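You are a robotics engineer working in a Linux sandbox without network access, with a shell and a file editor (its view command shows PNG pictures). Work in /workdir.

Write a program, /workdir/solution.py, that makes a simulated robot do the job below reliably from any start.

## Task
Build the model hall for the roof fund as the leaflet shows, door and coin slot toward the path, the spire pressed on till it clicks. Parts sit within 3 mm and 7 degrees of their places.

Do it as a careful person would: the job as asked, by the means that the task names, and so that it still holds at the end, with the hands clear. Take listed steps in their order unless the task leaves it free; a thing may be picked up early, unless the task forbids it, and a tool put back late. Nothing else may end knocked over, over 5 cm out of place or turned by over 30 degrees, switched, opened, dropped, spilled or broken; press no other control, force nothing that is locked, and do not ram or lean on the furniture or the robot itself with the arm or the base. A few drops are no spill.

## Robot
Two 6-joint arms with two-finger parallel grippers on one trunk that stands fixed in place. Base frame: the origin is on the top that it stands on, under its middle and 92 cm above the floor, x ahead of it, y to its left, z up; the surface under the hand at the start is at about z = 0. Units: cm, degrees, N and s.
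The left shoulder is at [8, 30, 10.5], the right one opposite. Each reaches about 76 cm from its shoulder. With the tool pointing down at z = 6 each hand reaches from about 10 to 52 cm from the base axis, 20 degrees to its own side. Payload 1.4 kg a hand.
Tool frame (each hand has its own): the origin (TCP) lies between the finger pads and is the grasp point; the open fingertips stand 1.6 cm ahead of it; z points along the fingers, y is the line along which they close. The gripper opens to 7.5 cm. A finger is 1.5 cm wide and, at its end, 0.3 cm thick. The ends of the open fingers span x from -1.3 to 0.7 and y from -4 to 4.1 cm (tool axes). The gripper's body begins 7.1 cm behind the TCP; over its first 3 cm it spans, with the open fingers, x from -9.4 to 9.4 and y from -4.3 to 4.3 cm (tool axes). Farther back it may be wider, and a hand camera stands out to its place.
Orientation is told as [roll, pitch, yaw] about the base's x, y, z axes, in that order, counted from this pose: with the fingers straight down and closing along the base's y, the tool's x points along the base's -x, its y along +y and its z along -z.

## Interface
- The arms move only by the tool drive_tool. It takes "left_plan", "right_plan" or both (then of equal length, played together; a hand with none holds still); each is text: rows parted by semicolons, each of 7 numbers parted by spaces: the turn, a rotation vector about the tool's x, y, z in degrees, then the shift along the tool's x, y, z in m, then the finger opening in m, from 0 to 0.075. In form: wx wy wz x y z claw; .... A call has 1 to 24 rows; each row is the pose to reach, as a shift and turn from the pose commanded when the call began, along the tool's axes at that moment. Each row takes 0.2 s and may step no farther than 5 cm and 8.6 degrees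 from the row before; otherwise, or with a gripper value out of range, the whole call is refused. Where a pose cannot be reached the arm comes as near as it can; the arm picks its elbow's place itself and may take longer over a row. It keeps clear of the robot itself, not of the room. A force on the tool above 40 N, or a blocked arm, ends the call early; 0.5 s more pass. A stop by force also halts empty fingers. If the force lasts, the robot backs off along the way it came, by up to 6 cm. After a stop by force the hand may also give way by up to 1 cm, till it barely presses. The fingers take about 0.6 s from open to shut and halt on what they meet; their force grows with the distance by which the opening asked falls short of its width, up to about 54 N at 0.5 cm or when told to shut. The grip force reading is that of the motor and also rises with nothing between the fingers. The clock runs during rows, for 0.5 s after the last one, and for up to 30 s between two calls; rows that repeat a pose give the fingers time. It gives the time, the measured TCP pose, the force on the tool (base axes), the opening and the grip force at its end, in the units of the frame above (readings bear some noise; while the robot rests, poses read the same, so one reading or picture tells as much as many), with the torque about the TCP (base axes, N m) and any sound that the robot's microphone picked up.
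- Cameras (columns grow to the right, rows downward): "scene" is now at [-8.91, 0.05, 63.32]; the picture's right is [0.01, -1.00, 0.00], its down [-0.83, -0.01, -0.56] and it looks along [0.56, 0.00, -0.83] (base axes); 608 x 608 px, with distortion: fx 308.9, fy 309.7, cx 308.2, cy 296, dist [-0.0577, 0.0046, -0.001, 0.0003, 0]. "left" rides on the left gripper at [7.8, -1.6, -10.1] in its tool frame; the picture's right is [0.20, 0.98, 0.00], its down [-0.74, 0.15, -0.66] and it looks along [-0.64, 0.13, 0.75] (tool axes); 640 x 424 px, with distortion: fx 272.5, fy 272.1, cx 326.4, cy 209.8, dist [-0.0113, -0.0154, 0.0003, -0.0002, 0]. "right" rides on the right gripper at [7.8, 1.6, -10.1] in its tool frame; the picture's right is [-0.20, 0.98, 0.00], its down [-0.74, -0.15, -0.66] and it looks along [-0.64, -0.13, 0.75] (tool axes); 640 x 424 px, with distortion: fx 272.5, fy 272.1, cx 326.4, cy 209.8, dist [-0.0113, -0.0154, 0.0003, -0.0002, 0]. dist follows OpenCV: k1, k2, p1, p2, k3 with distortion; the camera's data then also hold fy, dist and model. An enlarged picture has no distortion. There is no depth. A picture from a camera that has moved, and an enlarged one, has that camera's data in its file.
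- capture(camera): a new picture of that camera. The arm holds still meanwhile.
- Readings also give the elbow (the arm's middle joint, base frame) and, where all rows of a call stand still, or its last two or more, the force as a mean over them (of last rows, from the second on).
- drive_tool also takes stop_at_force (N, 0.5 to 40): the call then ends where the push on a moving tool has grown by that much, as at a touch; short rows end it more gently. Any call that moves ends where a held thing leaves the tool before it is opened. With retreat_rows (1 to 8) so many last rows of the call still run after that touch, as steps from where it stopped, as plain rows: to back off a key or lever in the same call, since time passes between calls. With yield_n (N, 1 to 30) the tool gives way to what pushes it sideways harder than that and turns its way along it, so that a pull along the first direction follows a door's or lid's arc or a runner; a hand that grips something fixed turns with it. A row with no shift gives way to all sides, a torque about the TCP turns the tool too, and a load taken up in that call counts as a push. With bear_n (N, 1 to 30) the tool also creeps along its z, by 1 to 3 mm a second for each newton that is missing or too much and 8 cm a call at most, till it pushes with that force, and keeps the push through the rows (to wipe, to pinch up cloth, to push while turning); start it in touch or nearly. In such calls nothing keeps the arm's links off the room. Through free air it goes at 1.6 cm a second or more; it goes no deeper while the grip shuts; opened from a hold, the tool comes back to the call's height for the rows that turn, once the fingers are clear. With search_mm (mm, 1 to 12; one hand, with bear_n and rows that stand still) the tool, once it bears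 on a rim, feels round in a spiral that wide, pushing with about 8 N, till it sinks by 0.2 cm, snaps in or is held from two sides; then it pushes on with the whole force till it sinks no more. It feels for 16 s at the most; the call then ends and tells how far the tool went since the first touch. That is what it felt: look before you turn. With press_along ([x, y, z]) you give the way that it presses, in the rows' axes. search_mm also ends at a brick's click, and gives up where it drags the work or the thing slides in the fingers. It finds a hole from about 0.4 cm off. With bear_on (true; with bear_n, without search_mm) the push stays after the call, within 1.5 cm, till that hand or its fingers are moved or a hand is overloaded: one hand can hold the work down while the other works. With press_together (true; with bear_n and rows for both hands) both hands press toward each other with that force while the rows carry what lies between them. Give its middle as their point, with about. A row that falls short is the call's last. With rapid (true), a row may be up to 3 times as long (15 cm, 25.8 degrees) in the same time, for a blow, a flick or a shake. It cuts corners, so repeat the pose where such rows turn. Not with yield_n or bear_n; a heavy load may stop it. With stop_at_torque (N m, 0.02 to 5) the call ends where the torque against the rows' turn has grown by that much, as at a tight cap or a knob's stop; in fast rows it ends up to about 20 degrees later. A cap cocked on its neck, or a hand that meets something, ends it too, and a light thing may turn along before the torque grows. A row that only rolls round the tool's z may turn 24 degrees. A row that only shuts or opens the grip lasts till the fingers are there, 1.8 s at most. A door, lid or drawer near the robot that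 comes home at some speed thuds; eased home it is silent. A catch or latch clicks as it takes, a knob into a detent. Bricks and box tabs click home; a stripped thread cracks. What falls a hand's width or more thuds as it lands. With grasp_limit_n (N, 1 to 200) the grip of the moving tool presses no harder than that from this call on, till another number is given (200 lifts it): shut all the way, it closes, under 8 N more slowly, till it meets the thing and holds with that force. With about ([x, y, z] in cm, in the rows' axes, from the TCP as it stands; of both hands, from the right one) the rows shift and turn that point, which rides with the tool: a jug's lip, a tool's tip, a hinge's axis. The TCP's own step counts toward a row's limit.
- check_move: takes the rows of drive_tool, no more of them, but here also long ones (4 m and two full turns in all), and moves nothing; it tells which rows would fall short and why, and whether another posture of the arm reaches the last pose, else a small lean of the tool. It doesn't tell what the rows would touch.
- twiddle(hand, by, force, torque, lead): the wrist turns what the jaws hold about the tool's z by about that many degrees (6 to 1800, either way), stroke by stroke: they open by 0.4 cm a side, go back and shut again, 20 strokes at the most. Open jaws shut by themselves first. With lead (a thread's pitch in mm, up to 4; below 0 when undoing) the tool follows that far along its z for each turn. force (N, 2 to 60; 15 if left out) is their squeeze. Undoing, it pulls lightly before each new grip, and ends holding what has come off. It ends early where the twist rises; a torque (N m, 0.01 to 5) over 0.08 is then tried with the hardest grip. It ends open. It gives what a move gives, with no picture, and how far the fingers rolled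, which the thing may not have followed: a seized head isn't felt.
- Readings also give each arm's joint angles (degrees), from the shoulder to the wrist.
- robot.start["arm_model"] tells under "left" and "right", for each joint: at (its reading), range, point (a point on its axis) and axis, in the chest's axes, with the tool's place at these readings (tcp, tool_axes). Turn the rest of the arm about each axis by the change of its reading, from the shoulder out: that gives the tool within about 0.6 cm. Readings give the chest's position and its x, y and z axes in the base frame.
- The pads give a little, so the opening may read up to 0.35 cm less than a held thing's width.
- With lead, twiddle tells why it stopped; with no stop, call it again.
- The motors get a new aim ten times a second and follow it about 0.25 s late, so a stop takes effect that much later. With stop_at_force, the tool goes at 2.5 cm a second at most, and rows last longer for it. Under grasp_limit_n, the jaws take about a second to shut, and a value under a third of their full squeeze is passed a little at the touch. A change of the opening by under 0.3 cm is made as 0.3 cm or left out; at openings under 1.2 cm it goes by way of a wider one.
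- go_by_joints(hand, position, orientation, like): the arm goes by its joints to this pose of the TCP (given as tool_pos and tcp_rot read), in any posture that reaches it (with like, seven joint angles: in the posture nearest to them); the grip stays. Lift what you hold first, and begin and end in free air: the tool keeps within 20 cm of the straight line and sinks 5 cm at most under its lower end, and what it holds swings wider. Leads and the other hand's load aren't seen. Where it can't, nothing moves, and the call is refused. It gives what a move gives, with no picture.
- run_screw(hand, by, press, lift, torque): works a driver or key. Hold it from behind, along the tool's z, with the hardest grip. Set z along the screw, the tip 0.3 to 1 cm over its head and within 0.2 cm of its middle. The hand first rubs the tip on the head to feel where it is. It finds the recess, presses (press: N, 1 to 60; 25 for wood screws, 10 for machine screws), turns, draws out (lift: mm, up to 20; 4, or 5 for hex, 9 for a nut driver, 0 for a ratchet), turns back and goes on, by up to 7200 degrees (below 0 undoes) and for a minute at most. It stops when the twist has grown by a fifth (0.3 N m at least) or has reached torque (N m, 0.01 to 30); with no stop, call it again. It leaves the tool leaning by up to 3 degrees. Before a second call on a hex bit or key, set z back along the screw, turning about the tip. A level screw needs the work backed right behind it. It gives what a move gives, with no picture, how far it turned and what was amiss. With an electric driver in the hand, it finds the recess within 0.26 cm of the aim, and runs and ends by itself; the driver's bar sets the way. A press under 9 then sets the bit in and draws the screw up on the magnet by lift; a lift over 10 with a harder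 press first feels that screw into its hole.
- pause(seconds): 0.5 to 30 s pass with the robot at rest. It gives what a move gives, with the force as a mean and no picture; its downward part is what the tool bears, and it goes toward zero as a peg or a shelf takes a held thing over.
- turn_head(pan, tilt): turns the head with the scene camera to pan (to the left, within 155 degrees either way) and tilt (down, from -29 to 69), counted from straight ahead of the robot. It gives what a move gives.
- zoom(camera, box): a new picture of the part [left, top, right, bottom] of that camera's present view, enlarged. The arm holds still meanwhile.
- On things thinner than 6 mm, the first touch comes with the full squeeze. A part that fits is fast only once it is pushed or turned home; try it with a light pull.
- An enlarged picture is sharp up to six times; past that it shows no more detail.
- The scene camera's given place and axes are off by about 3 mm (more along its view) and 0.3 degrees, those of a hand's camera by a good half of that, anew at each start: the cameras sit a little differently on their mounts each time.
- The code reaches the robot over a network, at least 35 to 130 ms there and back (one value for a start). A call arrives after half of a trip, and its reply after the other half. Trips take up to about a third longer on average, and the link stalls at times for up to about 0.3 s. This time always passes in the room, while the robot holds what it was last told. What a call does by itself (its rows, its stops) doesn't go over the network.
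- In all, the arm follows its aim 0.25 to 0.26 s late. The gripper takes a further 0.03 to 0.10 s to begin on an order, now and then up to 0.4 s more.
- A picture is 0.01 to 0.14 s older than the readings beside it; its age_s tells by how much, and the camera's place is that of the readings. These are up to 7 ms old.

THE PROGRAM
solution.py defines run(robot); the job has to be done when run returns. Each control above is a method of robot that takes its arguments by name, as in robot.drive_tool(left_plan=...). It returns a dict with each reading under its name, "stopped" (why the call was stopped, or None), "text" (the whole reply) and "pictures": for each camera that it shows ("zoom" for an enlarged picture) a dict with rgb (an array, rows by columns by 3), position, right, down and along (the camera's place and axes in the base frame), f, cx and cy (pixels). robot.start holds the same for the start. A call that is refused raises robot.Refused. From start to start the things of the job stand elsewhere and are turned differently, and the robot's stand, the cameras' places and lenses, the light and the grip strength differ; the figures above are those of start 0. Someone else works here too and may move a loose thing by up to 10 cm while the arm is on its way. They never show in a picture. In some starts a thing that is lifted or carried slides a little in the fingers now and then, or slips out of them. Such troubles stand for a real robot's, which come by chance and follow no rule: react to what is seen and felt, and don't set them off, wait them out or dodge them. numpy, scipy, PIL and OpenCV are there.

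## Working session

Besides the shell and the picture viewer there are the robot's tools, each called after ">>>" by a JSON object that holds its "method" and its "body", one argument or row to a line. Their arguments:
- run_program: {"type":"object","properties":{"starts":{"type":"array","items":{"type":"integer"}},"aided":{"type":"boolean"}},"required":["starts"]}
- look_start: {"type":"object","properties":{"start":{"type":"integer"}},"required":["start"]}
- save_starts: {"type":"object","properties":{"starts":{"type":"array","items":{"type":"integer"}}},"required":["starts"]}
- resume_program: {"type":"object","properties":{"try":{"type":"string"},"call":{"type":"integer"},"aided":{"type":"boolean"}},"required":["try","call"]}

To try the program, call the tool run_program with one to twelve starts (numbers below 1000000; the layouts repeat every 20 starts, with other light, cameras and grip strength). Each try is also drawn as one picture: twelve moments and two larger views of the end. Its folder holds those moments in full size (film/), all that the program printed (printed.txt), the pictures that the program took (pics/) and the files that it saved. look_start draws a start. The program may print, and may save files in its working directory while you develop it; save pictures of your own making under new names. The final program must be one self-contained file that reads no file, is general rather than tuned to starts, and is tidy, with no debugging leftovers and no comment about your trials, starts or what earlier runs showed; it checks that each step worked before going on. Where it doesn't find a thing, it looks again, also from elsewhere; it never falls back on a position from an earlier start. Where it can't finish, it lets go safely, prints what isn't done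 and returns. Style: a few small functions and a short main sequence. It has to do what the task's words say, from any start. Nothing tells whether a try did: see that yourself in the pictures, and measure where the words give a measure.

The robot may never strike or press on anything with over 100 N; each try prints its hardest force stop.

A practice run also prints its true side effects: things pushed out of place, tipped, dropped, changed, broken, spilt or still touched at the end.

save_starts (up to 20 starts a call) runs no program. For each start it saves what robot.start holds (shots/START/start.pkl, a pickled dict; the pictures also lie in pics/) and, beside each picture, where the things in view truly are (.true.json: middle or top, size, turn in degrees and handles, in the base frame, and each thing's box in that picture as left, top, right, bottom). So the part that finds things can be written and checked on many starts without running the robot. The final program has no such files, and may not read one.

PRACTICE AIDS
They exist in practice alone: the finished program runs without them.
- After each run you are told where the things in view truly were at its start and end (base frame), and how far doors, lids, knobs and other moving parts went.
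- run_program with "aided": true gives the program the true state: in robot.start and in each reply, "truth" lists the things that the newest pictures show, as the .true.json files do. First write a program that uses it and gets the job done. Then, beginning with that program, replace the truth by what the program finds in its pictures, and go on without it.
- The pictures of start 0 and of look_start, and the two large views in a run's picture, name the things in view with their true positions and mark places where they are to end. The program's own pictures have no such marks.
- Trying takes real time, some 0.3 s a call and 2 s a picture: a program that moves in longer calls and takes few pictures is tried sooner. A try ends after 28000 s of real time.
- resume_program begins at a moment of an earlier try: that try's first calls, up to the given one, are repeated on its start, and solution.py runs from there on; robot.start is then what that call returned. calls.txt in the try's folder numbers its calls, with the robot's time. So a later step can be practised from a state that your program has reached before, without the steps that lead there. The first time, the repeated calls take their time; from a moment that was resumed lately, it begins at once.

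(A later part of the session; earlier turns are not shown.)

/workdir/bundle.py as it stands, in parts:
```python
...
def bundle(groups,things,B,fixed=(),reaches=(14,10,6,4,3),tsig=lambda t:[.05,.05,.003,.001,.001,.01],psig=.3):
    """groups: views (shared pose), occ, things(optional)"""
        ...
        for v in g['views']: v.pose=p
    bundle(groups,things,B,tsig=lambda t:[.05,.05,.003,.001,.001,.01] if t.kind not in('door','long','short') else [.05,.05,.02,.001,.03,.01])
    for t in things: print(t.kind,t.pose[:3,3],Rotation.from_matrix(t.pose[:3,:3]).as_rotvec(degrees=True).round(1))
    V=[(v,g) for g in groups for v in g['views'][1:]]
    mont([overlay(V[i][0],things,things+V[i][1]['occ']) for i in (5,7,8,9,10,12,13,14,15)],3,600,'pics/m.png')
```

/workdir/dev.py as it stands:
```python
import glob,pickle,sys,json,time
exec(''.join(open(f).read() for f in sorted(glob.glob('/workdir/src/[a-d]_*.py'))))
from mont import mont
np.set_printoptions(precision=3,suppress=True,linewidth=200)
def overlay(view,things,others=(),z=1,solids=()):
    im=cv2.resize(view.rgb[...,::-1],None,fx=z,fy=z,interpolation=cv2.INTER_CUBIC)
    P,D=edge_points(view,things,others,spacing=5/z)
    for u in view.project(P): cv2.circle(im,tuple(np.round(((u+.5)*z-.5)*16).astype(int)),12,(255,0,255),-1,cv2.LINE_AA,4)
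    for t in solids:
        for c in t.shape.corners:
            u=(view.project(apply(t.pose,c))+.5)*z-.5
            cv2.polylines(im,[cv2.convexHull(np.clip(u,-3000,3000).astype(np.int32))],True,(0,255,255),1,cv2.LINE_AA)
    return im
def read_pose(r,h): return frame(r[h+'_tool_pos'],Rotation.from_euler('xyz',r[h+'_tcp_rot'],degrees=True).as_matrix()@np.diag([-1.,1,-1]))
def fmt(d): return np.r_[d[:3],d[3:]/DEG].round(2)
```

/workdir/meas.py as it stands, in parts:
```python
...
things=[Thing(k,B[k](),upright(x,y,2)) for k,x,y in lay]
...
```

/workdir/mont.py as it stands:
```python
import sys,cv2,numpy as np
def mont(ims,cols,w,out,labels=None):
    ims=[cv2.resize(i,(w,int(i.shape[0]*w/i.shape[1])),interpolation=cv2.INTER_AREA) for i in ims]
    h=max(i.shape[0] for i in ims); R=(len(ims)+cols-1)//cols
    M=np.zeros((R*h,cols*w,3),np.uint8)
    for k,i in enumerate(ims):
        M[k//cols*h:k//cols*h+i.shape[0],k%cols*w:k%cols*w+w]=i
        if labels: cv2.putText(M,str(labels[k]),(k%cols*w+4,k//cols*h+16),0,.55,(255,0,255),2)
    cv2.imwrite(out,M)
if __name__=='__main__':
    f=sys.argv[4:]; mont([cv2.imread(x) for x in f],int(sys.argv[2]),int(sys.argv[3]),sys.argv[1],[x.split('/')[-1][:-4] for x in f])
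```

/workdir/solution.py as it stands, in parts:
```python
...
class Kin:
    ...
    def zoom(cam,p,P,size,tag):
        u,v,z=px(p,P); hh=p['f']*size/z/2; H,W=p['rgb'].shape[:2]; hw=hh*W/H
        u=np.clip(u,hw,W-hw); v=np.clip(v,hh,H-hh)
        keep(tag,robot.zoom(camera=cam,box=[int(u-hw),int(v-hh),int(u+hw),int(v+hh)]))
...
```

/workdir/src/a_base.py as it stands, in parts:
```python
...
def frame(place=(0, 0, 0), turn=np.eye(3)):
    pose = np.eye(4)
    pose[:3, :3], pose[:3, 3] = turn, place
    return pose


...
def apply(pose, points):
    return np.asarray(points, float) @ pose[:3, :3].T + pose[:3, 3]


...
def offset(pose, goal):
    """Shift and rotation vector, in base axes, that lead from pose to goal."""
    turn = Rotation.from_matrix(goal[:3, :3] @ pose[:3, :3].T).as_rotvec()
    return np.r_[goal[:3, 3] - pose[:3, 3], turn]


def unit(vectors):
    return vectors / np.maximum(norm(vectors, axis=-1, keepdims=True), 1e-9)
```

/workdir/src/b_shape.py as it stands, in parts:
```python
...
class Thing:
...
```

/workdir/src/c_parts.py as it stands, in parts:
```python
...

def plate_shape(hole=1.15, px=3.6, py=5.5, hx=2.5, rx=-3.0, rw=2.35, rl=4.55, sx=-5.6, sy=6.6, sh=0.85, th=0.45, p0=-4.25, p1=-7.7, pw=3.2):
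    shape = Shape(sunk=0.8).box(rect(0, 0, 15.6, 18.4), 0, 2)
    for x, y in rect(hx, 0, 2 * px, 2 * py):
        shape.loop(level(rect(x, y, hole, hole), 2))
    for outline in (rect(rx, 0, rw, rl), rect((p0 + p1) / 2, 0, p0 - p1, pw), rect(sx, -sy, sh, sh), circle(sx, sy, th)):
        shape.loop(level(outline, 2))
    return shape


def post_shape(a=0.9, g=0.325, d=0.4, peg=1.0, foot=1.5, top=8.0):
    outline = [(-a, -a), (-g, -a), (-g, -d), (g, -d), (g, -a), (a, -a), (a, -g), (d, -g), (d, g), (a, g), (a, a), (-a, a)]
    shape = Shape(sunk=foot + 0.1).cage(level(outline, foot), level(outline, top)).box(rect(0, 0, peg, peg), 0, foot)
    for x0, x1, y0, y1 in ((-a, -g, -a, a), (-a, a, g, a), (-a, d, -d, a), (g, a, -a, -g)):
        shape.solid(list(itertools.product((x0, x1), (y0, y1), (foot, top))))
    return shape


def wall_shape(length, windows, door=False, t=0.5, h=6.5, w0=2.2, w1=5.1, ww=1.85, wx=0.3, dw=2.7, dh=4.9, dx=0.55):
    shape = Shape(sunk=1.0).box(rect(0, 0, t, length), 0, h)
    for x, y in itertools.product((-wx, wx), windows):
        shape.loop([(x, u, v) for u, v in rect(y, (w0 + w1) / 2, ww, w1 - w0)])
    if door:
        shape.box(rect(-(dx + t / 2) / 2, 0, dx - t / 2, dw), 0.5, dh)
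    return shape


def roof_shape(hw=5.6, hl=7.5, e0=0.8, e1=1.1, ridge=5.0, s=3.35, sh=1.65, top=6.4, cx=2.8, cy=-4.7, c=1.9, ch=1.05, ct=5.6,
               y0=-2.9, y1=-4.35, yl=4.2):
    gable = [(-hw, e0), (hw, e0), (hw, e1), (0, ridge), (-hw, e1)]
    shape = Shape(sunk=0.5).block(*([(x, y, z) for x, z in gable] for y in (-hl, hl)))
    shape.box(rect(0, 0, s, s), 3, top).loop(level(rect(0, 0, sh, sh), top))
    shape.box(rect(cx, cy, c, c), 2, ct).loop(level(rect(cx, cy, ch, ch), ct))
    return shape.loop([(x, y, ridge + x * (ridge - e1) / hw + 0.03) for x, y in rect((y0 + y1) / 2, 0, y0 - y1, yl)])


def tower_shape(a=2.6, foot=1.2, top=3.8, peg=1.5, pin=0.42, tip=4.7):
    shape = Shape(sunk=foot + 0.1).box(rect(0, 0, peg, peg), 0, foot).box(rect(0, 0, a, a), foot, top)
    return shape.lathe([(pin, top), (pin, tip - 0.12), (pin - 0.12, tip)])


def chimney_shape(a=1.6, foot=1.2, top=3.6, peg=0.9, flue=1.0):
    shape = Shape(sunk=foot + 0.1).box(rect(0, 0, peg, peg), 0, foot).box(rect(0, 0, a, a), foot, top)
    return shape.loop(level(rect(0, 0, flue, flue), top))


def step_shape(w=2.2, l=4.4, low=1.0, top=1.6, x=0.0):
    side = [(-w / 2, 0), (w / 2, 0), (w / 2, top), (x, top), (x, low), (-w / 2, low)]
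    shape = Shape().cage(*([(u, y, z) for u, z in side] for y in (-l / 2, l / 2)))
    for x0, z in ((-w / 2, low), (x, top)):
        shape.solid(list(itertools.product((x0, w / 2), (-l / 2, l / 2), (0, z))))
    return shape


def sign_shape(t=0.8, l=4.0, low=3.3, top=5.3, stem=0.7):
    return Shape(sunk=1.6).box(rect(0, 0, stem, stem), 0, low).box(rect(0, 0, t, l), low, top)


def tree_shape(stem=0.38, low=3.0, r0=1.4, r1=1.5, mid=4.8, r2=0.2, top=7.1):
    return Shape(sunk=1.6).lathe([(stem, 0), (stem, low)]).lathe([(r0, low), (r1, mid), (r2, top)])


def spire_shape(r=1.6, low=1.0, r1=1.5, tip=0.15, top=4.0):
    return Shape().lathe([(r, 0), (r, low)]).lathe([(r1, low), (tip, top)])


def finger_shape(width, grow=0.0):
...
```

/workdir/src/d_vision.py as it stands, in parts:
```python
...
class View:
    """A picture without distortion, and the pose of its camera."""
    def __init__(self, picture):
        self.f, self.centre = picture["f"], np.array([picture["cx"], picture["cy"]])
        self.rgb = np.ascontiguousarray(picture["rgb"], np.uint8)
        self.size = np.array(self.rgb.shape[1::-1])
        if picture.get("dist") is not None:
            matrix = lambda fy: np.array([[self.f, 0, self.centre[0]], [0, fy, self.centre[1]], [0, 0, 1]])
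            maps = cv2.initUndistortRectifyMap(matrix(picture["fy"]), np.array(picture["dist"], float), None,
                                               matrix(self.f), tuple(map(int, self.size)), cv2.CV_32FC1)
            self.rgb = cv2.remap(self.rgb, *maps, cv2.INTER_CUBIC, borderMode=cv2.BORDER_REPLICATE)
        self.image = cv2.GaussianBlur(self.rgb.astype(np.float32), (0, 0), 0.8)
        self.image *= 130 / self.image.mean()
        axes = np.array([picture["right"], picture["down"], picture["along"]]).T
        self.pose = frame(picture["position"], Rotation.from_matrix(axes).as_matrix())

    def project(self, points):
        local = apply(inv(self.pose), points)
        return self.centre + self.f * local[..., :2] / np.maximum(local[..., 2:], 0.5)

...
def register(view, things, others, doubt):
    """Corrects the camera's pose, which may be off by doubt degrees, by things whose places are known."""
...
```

View /workdir/pics/m.png

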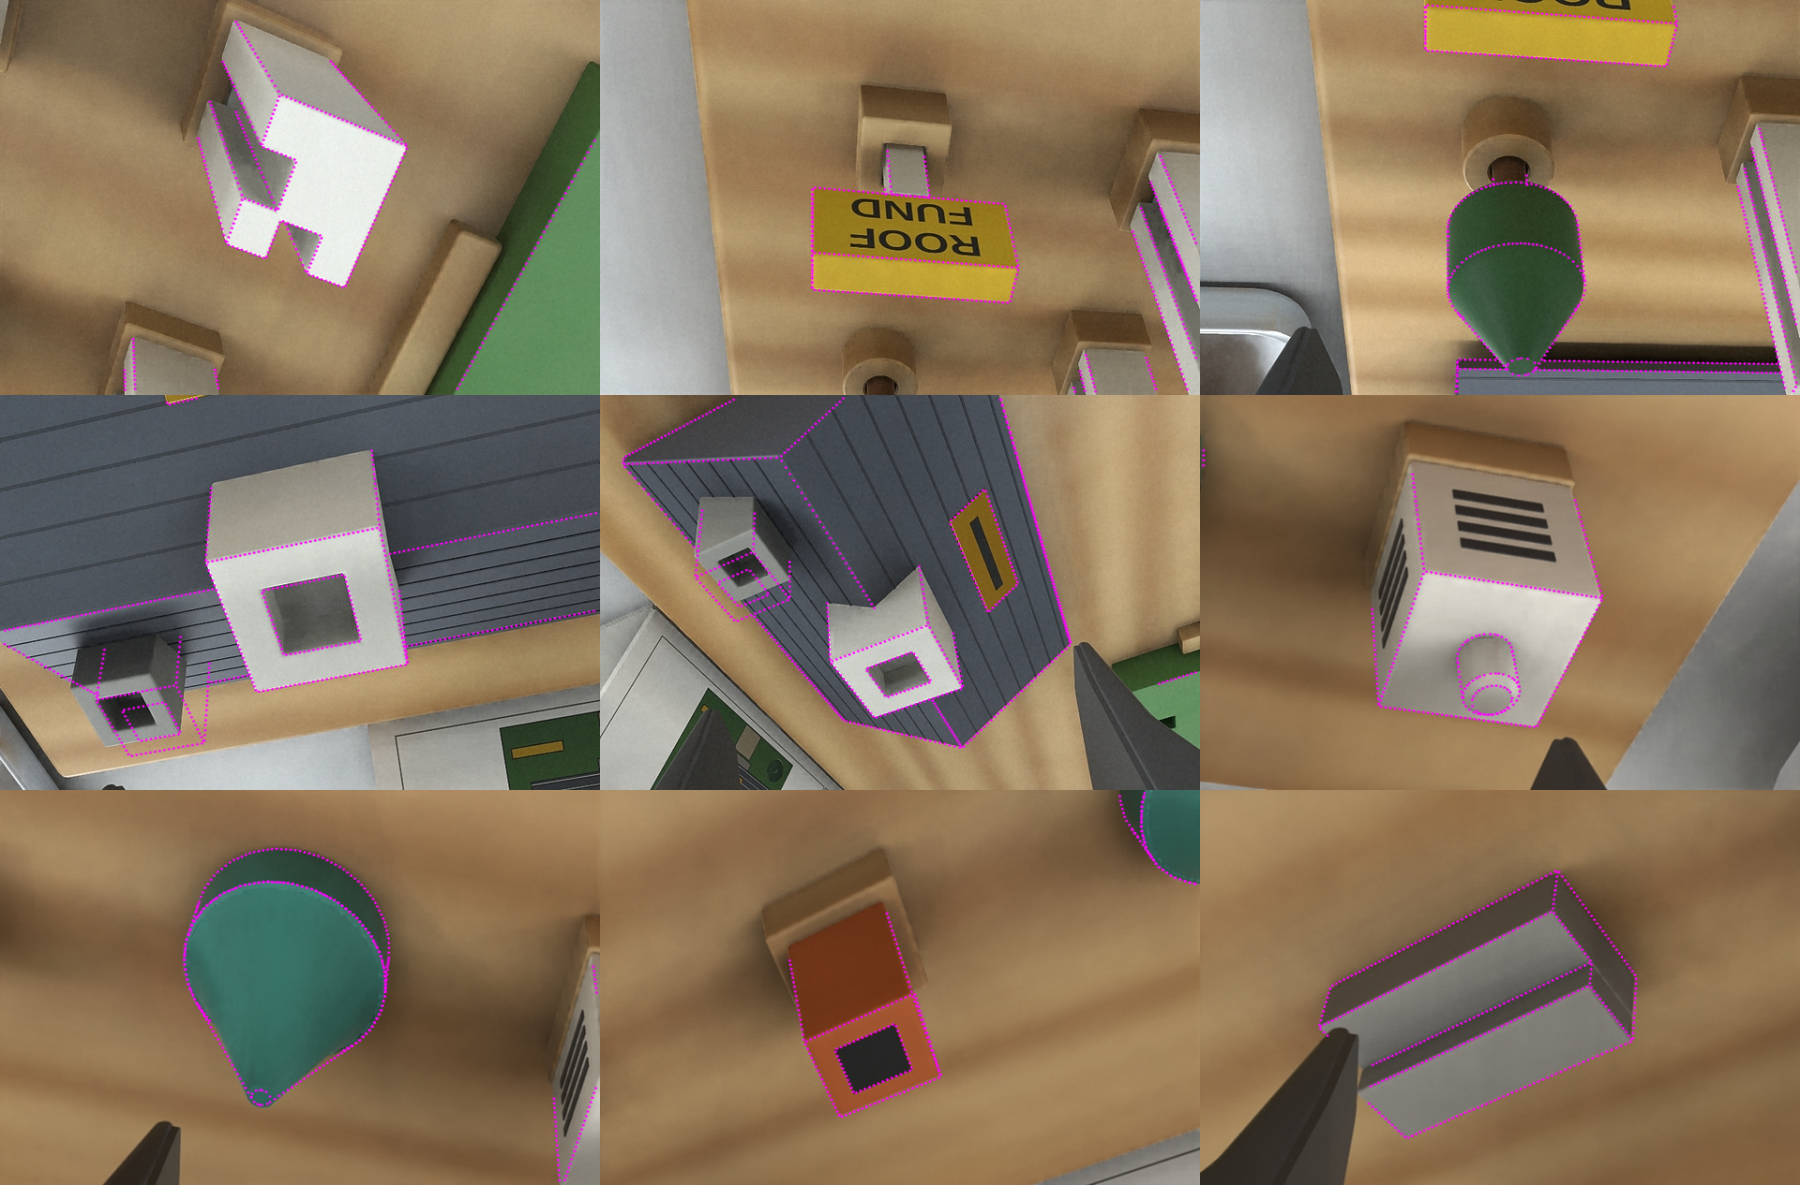

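```bash
cd /workdir; python3 - <<'E'
import re
s=open('/workdir/src/c_parts.py').read()
def setp(fn,**kw):
    global s
    m=re.search(r'def %s\(.*?\):'%fn,s,re.S); t=m.group(0)
    for k,v in kw.items(): t,n=re.subn(r'\b%s=-?[\d.]+'%k,f'{k}={v}',t); assert n==1,(fn,k)
    s=s.replace(m.group(0),t)
setp('chimney_shape',flue=0.9); setp('wall_shape',w0=2.3,w1=5.25,ww=1.85,wx=0.28,dw=3.0,dx=0.42)
setp('plate_shape',rx=-3.05,rw=2.4,sh=0.88,th=0.44,p0=-4.27,p1=-7.72); setp('post_shape',g=0.307)
setp('roof_shape',e0=0.85,e1=1.2,ridge=4.85,s=3.4,sh=1.68,cx=2.5,cy=-5.0,c=2.0,ch=1.1,ct=5.4,y0=-3.04,y1=-4.37,yl=4.4)
setp('sign_shape',low=3.2,stem=0.8); setp('spire_shape',r1=1.58); setp('step_shape',low=0.97,top=1.55,x=-0.08); setp('tower_shape',top=3.75,pin=0.4)
setp('tree_shape',stem=0.4,low=3.35,r0=1.5,mid=5.1,r2=0.3,top=7.15)
open('/workdir/src/c_parts.py','w').write(s)
s=open('/workdir/src/d_vision.py').read()
s=s.replace('np.array([picture["cx"], picture["cy"]])','np.array([picture["cx"], picture["cy"]]) - 0.5')
open('/workdir/src/d_vision.py','w').write(s)
s=open('bundle.py').read()
s=s.replace("bundle(groups,things,B,tsig","bundle(groups,things,B,fixed=[('plate',k) for k in('px','py','hx')],tsig").replace("    for t in things: print(t.kind,t.pose","    for t in things[:0]: print(t.kind,t.pose").replace("(5,7,8,9,10,12,13,14,15)],3,600","(9,10,1)],3,600")
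open('bundle.py','w').write(s)
E
python3 meas.py >/dev/null; python3 bundle.py | tail -14
```

```text
3 12796 0.1858146921251091
chimney a=1.585 foot=1.202? top=3.568 peg=0.900? flue=0.903
door t=0.484 h=6.489 w0=2.295 w1=5.253 ww=1.687 wx=0.275 dw=3.002 dh=4.861 dx=0.410
long t=0.504 h=6.482 w0=2.285 w1=5.233 ww=1.879 wx=0.262 dw=3.000? dh=4.900? dx=0.420?
plate hole=1.150 rx=-3.052 rw=2.451 rl=4.559 sx=-5.613 sy=6.614 sh=0.873 th=0.440 p0=-4.281 p1=-7.738 pw=3.223
post a=0.893 g=0.307 d=0.396 peg=1.000? foot=1.500? top=8.043
roof hw=5.607 hl=7.485 e0=0.868 e1=1.226 ridge=4.840 s=3.387 sh=1.676 top=6.416 cx=2.603 cy=-5.213 c=1.971 ch=1.082 ct=5.226 y0=-3.043 y1=-4.371 yl=4.406
short t=0.475 h=6.471 w0=2.363 w1=5.276 ww=1.856 wx=0.298 dw=3.000? dh=4.900? dx=0.420?
sign t=0.804 l=3.987 low=3.213 top=5.338 stem=0.802
spire r=1.601 low=0.991 r1=1.601 tip=0.129? top=3.989?
step w=2.205 l=4.398 low=0.976 top=1.504 x=-0.090
tower a=2.581 foot=1.201? top=3.736 peg=1.500? pin=0.403 tip=4.701
tree stem=0.394 low=3.357 r0=1.486 r1=1.502 mid=5.134 r2=0.308 top=7.184
pix [-0.162 -0.049]
```

View /workdir/pics/m.png

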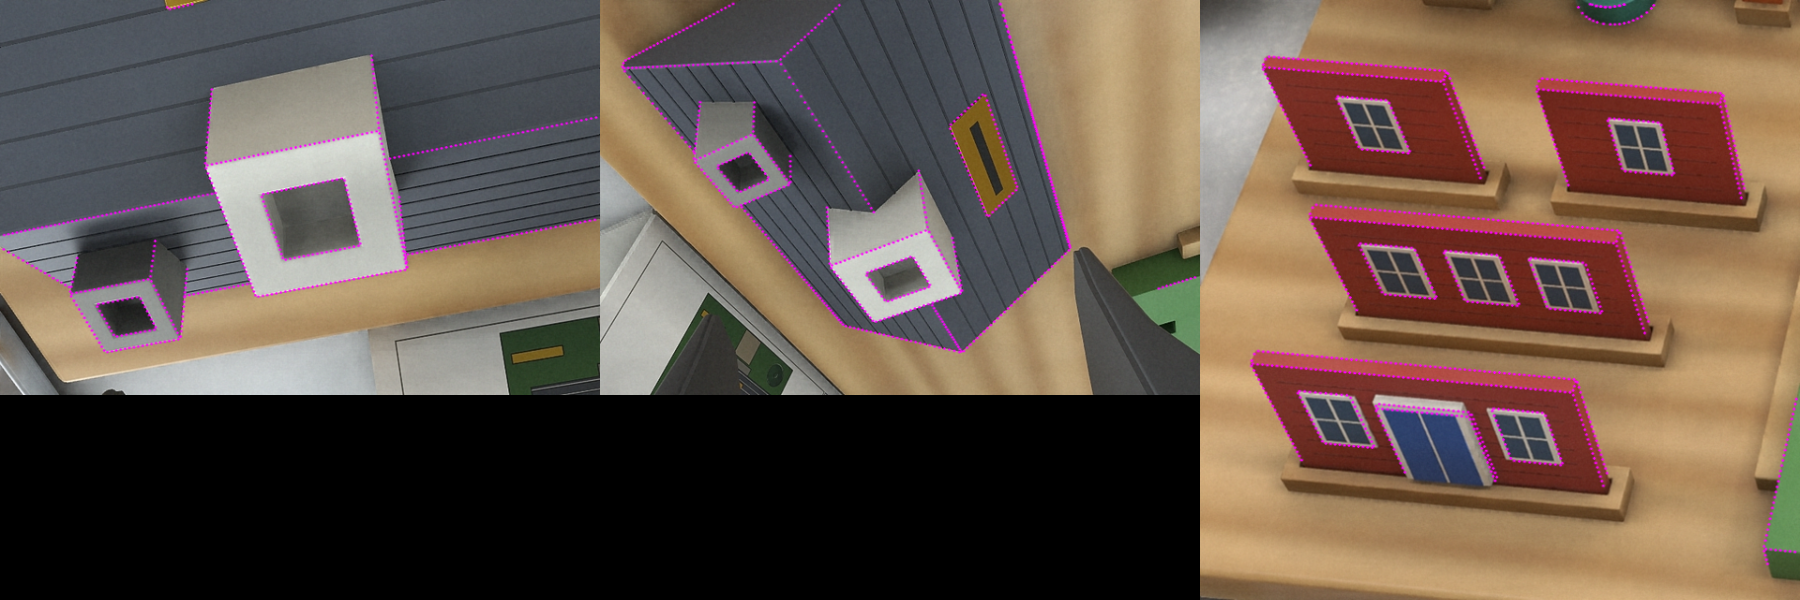

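```bash
cd /workdir; python3 - <<'E'
import re
s=open('/workdir/src/c_parts.py').read()
def setp(fn,**kw):
    global s
    m=re.search(r'def %s\(.*?\):'%fn,s,re.S); t=m.group(0)
    for k,v in kw.items(): t,n=re.subn(r'\b%s=-?[\d.]+'%k,f'{k}={v}',t); assert n==1,(fn,k)
    s=s.replace(m.group(0),t)
setp('chimney_shape',a=1.587,top=3.57); setp('wall_shape',dx=0.55,t=0.49,h=6.49)
setp('plate_shape',rw=2.45,rl=4.56,sh=0.873,p0=-4.28,p1=-7.73,pw=3.22); setp('post_shape',a=0.893,d=0.396)
setp('roof_shape',e0=0.86,e1=1.22,ridge=4.83,s=3.387,cx=2.6,cy=-5.2,c=1.98,ch=1.08,ct=5.22,hl=7.49)
setp('sign_shape',top=5.32); setp('spire_shape',r1=1.6,tip=0.13); setp('step_shape',top=1.52,x=-0.09); setp('tower_shape',a=2.585,top=3.73)
setp('tree_shape',mid=5.12,top=7.16)
open('/workdir/src/c_parts.py','w').write(s)
E
cat > src/e_arm.py <<'E'

# ---------------------------------------------------------------- the arms

DOWN = np.diag([-1.0, 1.0, -1.0])
JOINTS = [0, 1, 3, 4, 5, 6]
PLAY = np.array([0.5, 1.3, 1.1, 1.1, 0.7, 0.7]) * DEG


def tool_turn(yaw, lean):
    """The tool's axes, turned by yaw and with the fingers leaning away from the camera."""
    return rot((0, 0, yaw * DEG)) @ rot((0, -lean * DEG, 0)) @ DOWN


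class Arm:
    """One arm: its joints as commanded, as read, and as they truly are (read + error)."""

    def __init__(self, robot, side):
        self.robot, self.side = robot, side
        model, chest = robot.start["arm_model"][side], np.array(robot.start["chest position"])
        self.home, self.limits = np.radians(model["at"])[JOINTS], np.radians(model["range"])[JOINTS]
        self.pivots, self.axes = np.array(model["point"])[JOINTS] + chest, unit(np.array(model["axis"])[JOINTS])
        self.home_pose = frame(model["tcp"] + chest, Rotation.from_matrix(np.transpose(model["tool_axes"])).as_matrix())
        self.error, self.opening = np.zeros(6), 7.5
        self.note(robot.start)
        self.command = self.joints.copy()
        self.mount = inv(self.forward(self.joints)[0]) @ View(robot.start["pictures"][side]).pose

    def forward(self, joints):
        """The tool's pose and its Jacobian."""
        pose, axes, pivots = np.eye(4), [], []
        for turn, axis, pivot in zip(rot(self.axes * (joints - self.home)[:, None]), self.axes, self.pivots):
            axes.append(pose[:3, :3] @ axis)
            pivots.append(apply(pose, pivot))
            pose = pose @ frame(pivot - turn @ pivot, turn)
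        pose = pose @ self.home_pose
        return pose, np.c_[np.cross(axes, pose[:3, 3] - pivots), axes].T

    def solve(self, goal, joints):
        """The joint angles for a tool pose, or None."""
        for _ in range(25):
            pose, jacobian = self.forward(joints)
            miss = offset(pose, goal)
            if np.abs(miss).max() < 1e-4:
                return joints
            step = np.linalg.lstsq(jacobian, miss, rcond=1e-6)[0]
            joints = joints + step * min(1, 0.5 / np.abs(step).max())
        return None

    def note(self, reply):
        """Takes in the readings; the finer pose reading sharpens those of the joints."""
        value = lambda name: reply[f"{self.side}_{name}"]
        joints = np.radians(value("joint angles"))[JOINTS]
        read = frame(value("tool_pos"), Rotation.from_euler("xyz", value("tcp_rot"), degrees=True).as_matrix() @ DOWN)
        pose, jacobian = self.forward(joints)
        weights = np.repeat([1 / 0.008, 1 / (0.04 * DEG), 1 / (0.04 * DEG)], [3, 3, 6])
        rows, miss = np.r_[jacobian, np.eye(6)], np.r_[offset(pose, read), np.zeros(6)]
        self.joints = joints + np.linalg.lstsq(rows * weights[:, None], miss * weights, rcond=None)[0]
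        self.width, self.force, self.reply = value("width"), np.array(value("contact_force")), reply

    @property
    def pose(self):
        return self.forward(self.joints + self.error)[0]

    def drive(self, path, opening=None, **options):
        """Commands a list of joint angles, one per row."""
        self.opening = self.opening if opening is None else opening
        for first in range(0, len(path), 24):
            back, rows = inv(self.forward(self.command)[0]), []
            for joints in path[first:first + 24]:
                step = offset(np.eye(4), back @ self.forward(joints)[0])
                rows.append(" ".join(f"{v:.6f}" for v in np.r_[step[3:] / DEG, step[:3] / 100, self.opening / 100]))
                self.command = joints
            self.note(self.robot.drive_tool(**{f"{self.side}_plan": ";".join(rows)}, **options))
            if self.reply["stopped"]:
                return False
        return True

    def go_by_joints(self, joints):
        """Commands joint angles outright, so that the commanded pose is known again."""
        pose = self.forward(joints)[0]
        angles = Rotation.from_matrix(pose[:3, :3] @ DOWN).as_euler("xyz", degrees=True)
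        self.note(self.robot.go_by_joints(hand=self.side, position=pose[:3, 3].tolist(), orientation=angles.tolist(),
                                          like=np.insert(joints / DEG, 2, 0).tolist()))
        self.command = joints

E
cat > exp4.py <<'E'
import pickle
def run(robot):
    log=[]
    a=Arm(robot,'right')
    q=a.solve(frame([29,0,12],tool_turn(0,20)),a.home)
    a.go_by_joints(a.solve(frame([33,-12,17],tool_turn(0,25)),a.home))
    a.go_by_joints(a.solve(frame([29,0,16],tool_turn(0,20)),a.home))
    a.drive([q]*2)
    sg=np.array([1,1,-1,1,1,1.])
    def rec(tag,pic=False):
        log.append((tag,a.command,a.joints,a.reply['t'],a.forward(a.joints),robot.capture(camera='right')['pictures']['right'] if pic else None))
    def dith(c,A0,A1,n,hold=2): a.drive([c+sg*PLAY*(A0+(A1-A0)*k/(n-1))*(-1)**k for k in range(n) for _ in range(hold)]+[c])
    for A0,A1,n,hold in ((2,.8,8,2),(2.5,.8,16,1),(1.6,1.0,6,2)):
        for k in range(6):
            a.drive([q+np.random.default_rng(k).normal(size=6)*DEG*1.2]*2)
            dith(q,A0,A1,n,hold); rec(f'dith {A0} {A1} {n} {hold}',hold==2 and n==8)
    for j in (0,2,3,4):
        dith(q,2,.8,8); rec('base')
        for s in (1,-1):
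            for A in (.6,.8,1.0,1.1,1.2,1.3,1.4,1.5):
                c=a.joints.copy(); d=np.eye(6)[j]*s*A*PLAY
                a.drive([c+d,c+d,c]); rec(f'pulse {j} {s*A}',j==0 and A==1.5)
    for k in range(4):
        dith(q,2,.8,8); rec('base',k<2); c=a.joints.copy()
        for d in (1.6,2.1,2.6):
            e=np.eye(6)[1]*d*DEG; a.drive([c+e,c+e]); rec(f'j2 {d}',k<2 and d>2.5)
    pickle.dump(log,open('log.pkl','wb'))
E
cat src/[a-e]_*.py exp4.py > solution.py
```

```text
(no output)
```

>>> {"method": "run_program", "body": {
  "starts": [0]
}}

```text
start 0: the program ran to its end; ended at 204 s after 135 calls; force stops 0; side effects: none; picture: runs/007_start0/film.png
truly, at the start (base frame, cm): corner post middle [23.8, -9.8, 6.0], turned -90.0 degrees; corner post middle [23.8, -15.3, 6.0], turned -90.0 degrees; corner post middle [29.3, -9.8, 6.0], turned -90.0 degrees; corner post middle [29.3, -15.3, 6.0], turned -90.0 degrees; door wall middle [23.8, 25.2, 5.3], turned -90.0 degrees; long window wall middle [29.8, 25.2, 5.3], turned -90.0 degrees; short window wall middle [35.8, 21.2, 5.3], turned -90.0 degrees; short window wall middle [35.8, 30.7, 5.3], turned -90.0 degrees; model roof middle [44.3, -15.3, 5.2], turned -90.0 degrees; bell tower middle [45.8, 31.2, 4.4], turned -90.0 degrees; chimney middle [45.8, 19.2, 3.8], turned -90.0 degrees; door step middle [45.8, 11.2, 2.8], turned -90.0 degrees; lawn sign middle [23.8, -21.8, 4.7], turned -90.0 degrees; model tree middle [30.3, -21.8, 5.6], turned -90.0 degrees; spire middle [45.8, 25.2, 4.0], turned -90.0 degrees; dinner bun middle [49.0, -34.5, 2.2]
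truly, at the end (base frame, cm): corner post middle [23.8, -9.8, 6.0], turned -90.0 degrees; corner post middle [23.8, -15.3, 6.0], turned -90.0 degrees; corner post middle [29.3, -9.8, 6.0], turned -90.0 degrees; corner post middle [29.3, -15.3, 6.0], turned -90.0 degrees; door wall middle [23.8, 25.2, 5.3], turned -90.0 degrees; long window wall middle [29.8, 25.2, 5.3], turned -90.0 degrees; short window wall middle [35.8, 21.2, 5.3], turned -90.0 degrees; short window wall middle [35.8, 30.7, 5.3], turned -90.0 degrees; model roof middle [44.3, -15.3, 5.2], turned -90.0 degrees; bell tower middle [45.8, 31.2, 4.4], turned -90.0 degrees; chimney middle [45.8, 19.2, 3.8], turned -90.0 degrees; door step middle [45.8, 11.2, 2.8], turned -90.0 degrees; lawn sign middle [23.8, -21.8, 4.7], turned -90.0 degrees; model tree middle [30.3, -21.8, 5.6], turned -90.0 degrees; spire middle [45.8, 25.2, 4.0], turned -90.0 degrees; lawn base middle [29.3, 5.2, 3.0], turned -90.0 degrees
```

```bash
cd /workdir; cat > an4.py <<'E'
from meas import *
L=pickle.load(open('runs/007_start0/log.pkl','rb'))
prev=None; line=''; last=''
for tag,c,q,t,(P,J),pic in L:
    k=' '.join(tag.split()[:2])
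    tr=np.array([J[0,0],J[1,0],0]); tr/=norm(tr); ra=np.cross(tr,[0,0,1])*np.sign(np.cross(tr,[0,0,1])[0]); Bm=np.array([ra,tr,[0,0,1]])
    extra=''
    if pic is not None:
        v=View(pic); g=v.pose.copy(); o=Thing('hand',finger_shape(7.5,.1),P); o.held=True
        s=register(v,things,things+[o],6); Tt=v.pose@inv(g)@P; d=offset(P,Tt); extra=f' | true-read {Bm@d[:3]*10} {(d[3:]/DEG).round(2)}'
    if tag.startswith('dith'): print(tag,(Bm@J[:3]@(q-c)*10).round(1),((q-c)/DEG).round(2),extra)
    elif tag.startswith('pulse'):
        j=int(tag.split()[1]); d=Bm@(P[:3,3]-prev[:3,3])*10
        if k!=last: print('\n'+k,end=' ')
        print('%s:%.1f'%(tag.split()[2],d[1 if j in(0,4) else 0]),extra,end=' ')
    elif tag=='base': base=(P,q,J); print('\nbase'+extra,end='') if extra else 0
    else:
        dq=q-base[1]; d2=np.zeros(6); d2[1]=dq[1]
        print('\n',tag,(dq/DEG).round(2),'off arc',(Bm@J[:3]@(dq-d2)*10).round(2),extra,end='')
    prev=P; last=k
E
python3 an4.py
```

```text
dith 2 0.8 8 2 [-0.6 -0.4 -3. ] [-0.04  0.36  0.16  0.02  0.04  0.04]  | true-read [ 2.587 16.37   1.627] [ 2.11 -1.72  2.26]
dith 2 0.8 8 2 [-0.7 -0.1 -1.3] [-0.04  0.08  0.17  0.01 -0.06  0.04]  | true-read [ 2.467 16.483  1.745] [ 2.14 -1.75  2.27]
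dith 2 0.8 8 2 [-1.1 -0.4 -1.8] [-0.04  0.1   0.24  0.03  0.02  0.05]  | true-read [ 2.486 16.916  1.731] [ 2.11 -1.76  2.33]
dith 2 0.8 8 2 [ 0.3  0.1 -1.5] [-0.02  0.28 -0.05 -0.01 -0.07 -0.05]  | true-read [ 2.784 15.824  1.97 ] [ 2.11 -1.71  2.18]
dith 2 0.8 8 2 [-1.  -0.6 -1.7] [-0.12  0.04  0.31 -0.05 -0.06  0.05]  | true-read [ 2.653 16.658  1.795] [ 2.11 -1.77  2.35]
dith 2 0.8 8 2 [-1.2  0.2 -2.4] [ 0.05  0.15  0.3   0.    0.04 -0.03]  | true-read [ 2.58  16.352  1.932] [ 2.13 -1.69  2.26]
dith 2.5 0.8 16 1 [-0.8  0.4 -2.8] [0.07 0.37 0.1  0.12 0.03 0.04] 
dith 2.5 0.8 16 1 [-0.6 -0.7 -3.7] [-0.01  0.41  0.26 -0.08  0.2   0.05] 
dith 2.5 0.8 16 1 [ 0.3 -0.7 -2.3] [-0.01  0.25  0.18 -0.19  0.26  0.25] 
dith 2.5 0.8 16 1 [-0.5 -0.1  0.8] [ 0.05 -0.19  0.08  0.04  0.17  0.13] 
dith 2.5 0.8 16 1 [-1.   0.1 -3. ] [-0.15  0.42  0.05  0.21 -0.37  0.14] 
dith 2.5 0.8 16 1 [-0.5 -1.6 -0.2] [-0.16  0.11 -0.11  0.26  0.17  0.12] 
dith 1.6 1.0 6 2 [-0.9 -0.6 -1.6] [-0.06  0.09  0.22  0.01  0.07  0.04] 
dith 1.6 1.0 6 2 [-0.8  0.5 -2.3] [ 0.08  0.21  0.22 -0.01  0.02  0.07] 
dith 1.6 1.0 6 2 [-0.7 -0.2 -0.6] [-0.04 -0.04  0.17 -0.01 -0.05 -0.08] 
dith 1.6 1.0 6 2 [-1.7 -0.7 -1.7] [-0.08 -0.04  0.4   0.    0.02 -0.06] 
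dith 1.6 1.0 6 2 [-1.2 -0.5 -1.4] [-0.09 -0.04  0.36 -0.09 -0.06 -0.04] 
dith 1.6 1.0 6 2 [-0.5 -1.5 -1.5] [-0.18  0.05  0.25 -0.13  0.09  0.01] 

pulse 0 0.6:-0.1  0.8:0.2  1.0:0.1  1.1:0.0  1.2:0.1  1.3:0.0  1.4:0.0  1.5:0.1  | true-read [ 2.863 16.548  2.094] [ 2.15 -1.74  2.28] -0.6:-0.0  -0.8:0.0  -1.0:0.1  -1.1:-0.2  -1.2:-0.1  -1.3:-0.1  -1.4:-0.4  -1.5:-0.2  | true-read [ 2.638 16.623  1.935] [ 2.13 -1.74  2.26] 
pulse 2 0.6:-0.0  0.8:-0.0  1.0:-0.6  1.1:-2.8  1.2:-3.3  1.3:-2.3  1.4:-2.9  1.5:-4.7  -0.6:-0.0  -0.8:0.1  -1.0:0.1  -1.1:-0.0  -1.2:0.3  -1.3:0.4  -1.4:0.8  -1.5:0.3  
pulse 3 0.6:-0.1  0.8:0.0  1.0:-0.4  1.1:-0.6  1.2:-0.4  1.3:-0.5  1.4:-1.4  1.5:-3.9  -0.6:-0.0  -0.8:-0.0  -1.0:0.1  -1.1:0.1  -1.2:0.1  -1.3:0.8  -1.4:0.2  -1.5:2.0  
pulse 4 0.6:-0.6  0.8:-0.1  1.0:0.0  1.1:-0.0  1.2:-0.0  1.3:0.0  1.4:0.1  1.5:0.1  -0.6:0.2  -0.8:-0.0  -1.0:-0.1  -1.1:0.0  -1.2:0.1  -1.3:-0.1  -1.4:-0.4  -1.5:0.0  
base | true-read [ 2.671 16.96   1.775] [ 2.14 -1.75  2.32]
 j2 1.6 [ 0.02  0.2  -0.04  0.    0.08 -0.01] off arc [ 0.14 -0.08  0.19] 
 j2 2.1 [ 0.05  0.75 -0.04  0.02  0.09 -0.02] off arc [0.07 0.04 0.21] 
 j2 2.6 [ 0.07  1.32 -0.07  0.06  0.15 -0.03] off arc [ 0.03 -0.    0.32]  | true-read [ 2.712 16.737  1.868] [ 2.27 -1.7   2.28]
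base | true-read [ 2.827 16.449  1.97 ] [ 2.08 -1.77  2.27]
 j2 1.6 [ 0.04  0.54 -0.09  0.05  0.1  -0.01] off arc [0.16 0.01 0.43] 
 j2 2.1 [-0.02  0.73 -0.14  0.07  0.09 -0.01] off arc [ 0.28 -0.41  0.67] 
 j2 2.6 [ 0.04  1.3  -0.11  0.05  0.14  0.  ] off arc [ 0.24 -0.17  0.53]  | true-read [ 2.825 16.788  1.679] [ 2.25 -1.7   2.3 ]
 j2 1.6 [-0.02  0.11 -0.09  0.09  0.08  0.01] off arc [ 0.01 -0.35  0.41] 
 j2 2.1 [-0.01  0.7  -0.12  0.07  0.1  -0.01] off arc [ 0.22 -0.33  0.58] 
 j2 2.6 [ 0.04  1.36 -0.1   0.1   0.16  0.01] off arc [-0.01 -0.21  0.47] 
 j2 1.6 [-0.06  0.29 -0.1   0.13  0.01  0.02] off arc [-0.12 -0.41  0.45] 
 j2 2.1 [ 0.06  1.05 -0.15  0.16  0.09  0.03] off arc [-0.04  0.11  0.66] 
 j2 2.6 [-0.03  1.22 -0.16  0.15  0.08  0.  ] off arc [ 0.02 -0.45  0.71] 
```

```bash
cd /workdir
sed -i 's/\[a-d\]_/[a-h]_/' dev.py
cat > an5.py <<'E'
from meas import *
class R: start=pickle.load(open('shots/7/start.pkl','rb'))
A={h:Arm(R,h) for h in('left','right')}
for g,p in zip(groups,pickle.load(open('poses.pkl','rb'))):
    if g['cam']=='scene': continue
    a=A[g['cam']]; a.note(g['r']); q=a.solve(p@inv(a.mount),a.joints)
    print(g['cam'],(a.joints/DEG).round(0),((q-a.joints)/DEG).round(2), fmt(offset(a.pose@a.mount,g['given'])))
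E
python3 an5.py
cat > exp5.py <<'E'
import pickle
def run(robot):
    for side,s in (('left',1),('right',-1)):
        a=Arm(robot,side)
        q=a.joints.copy(); q[1]-=20*DEG
        a.go_by_joints(q)
        q=np.radians([-25,-15,85,60,90,0]); a.go_by_joints(q); print(a.reply['text'])
    robot.turn_head(pan=0,tilt=55)
    p=robot.capture(camera='scene')['pictures']['scene']; v=View(p)
    out=[p]
    from PIL import Image
    for y in (-24,0,24):
        c=v.project([33,5.2+y,4]); h=v.f*17/70
        out.append(robot.zoom(camera='scene',box=[int(x) for x in np.r_[c-h,c+h]])['pictures']['zoom'])
    c=v.project([33,5.2,4]); h=v.f*44/70
    out.append(robot.zoom(camera='scene',box=[int(x) for x in np.clip(np.r_[c-h,c+h],0,608)])['pictures']['zoom'])
    pickle.dump(out,open('log.pkl','wb'))
E
cat src/[a-e]_*.py exp5.py > solution.py
```

```text
right [39. 13. 83. 80. 90.  8.] [-0.23  1.13 -1.13  1.6   0.37  0.67] [-0.04 -0.01 -0.01  0.01 -0.04  0.03]
right [ 24. -23. 120.  63.  91.   4.] [-0.32  0.86 -0.41  0.86 -0.08  0.59] [-0.03  0.    0.02 -0.01  0.01  0.03]
right [23. 26. 64. 76. 95. 21.] [ 0.05  1.71 -2.69  2.59  0.14  0.86] [-0.07  0.03 -0.02 -0.02  0.02  0.02]
right [ 12.  21.  71.  80.  73. -66.] [-0.11  1.41 -2.06  2.29 -0.08  1.  ] [-0.02 -0.06  0.01  0.03  0.01 -0.02]
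right [ 69.  23.  69.  77. 112.  66.] [-0.25  0.86 -0.17  1.37  0.82  0.42] [-0.05  0.02 -0.01  0.    0.03  0.04]
left [ 3. 25. 80. 61. 90.  2.] [ 0.59  2.52 -3.66  3.8   1.74 -1.05] [-0.04  0.01  0.    0.01  0.03  0.01]
left [ 21.  29.  75.  61.  86. -18.] [ 0.58  2.67 -4.15  4.15  2.08 -1.29] [-0.06 -0.03  0.02  0.01 -0.04  0.04]
left [  2.  -7. 103.  85.  76. -98.] [ 1.3   1.67 -1.67  1.7   2.01 -0.48] [-0.08 -0.05  0.03 -0.04 -0.03 -0.01]
left [ 49.  13.  89.  71.  84. -32.] [-0.04  1.93 -2.2   3.05  2.   -2.09] [-0.09 -0.03  0.01  0.01  0.02 -0.02]
```

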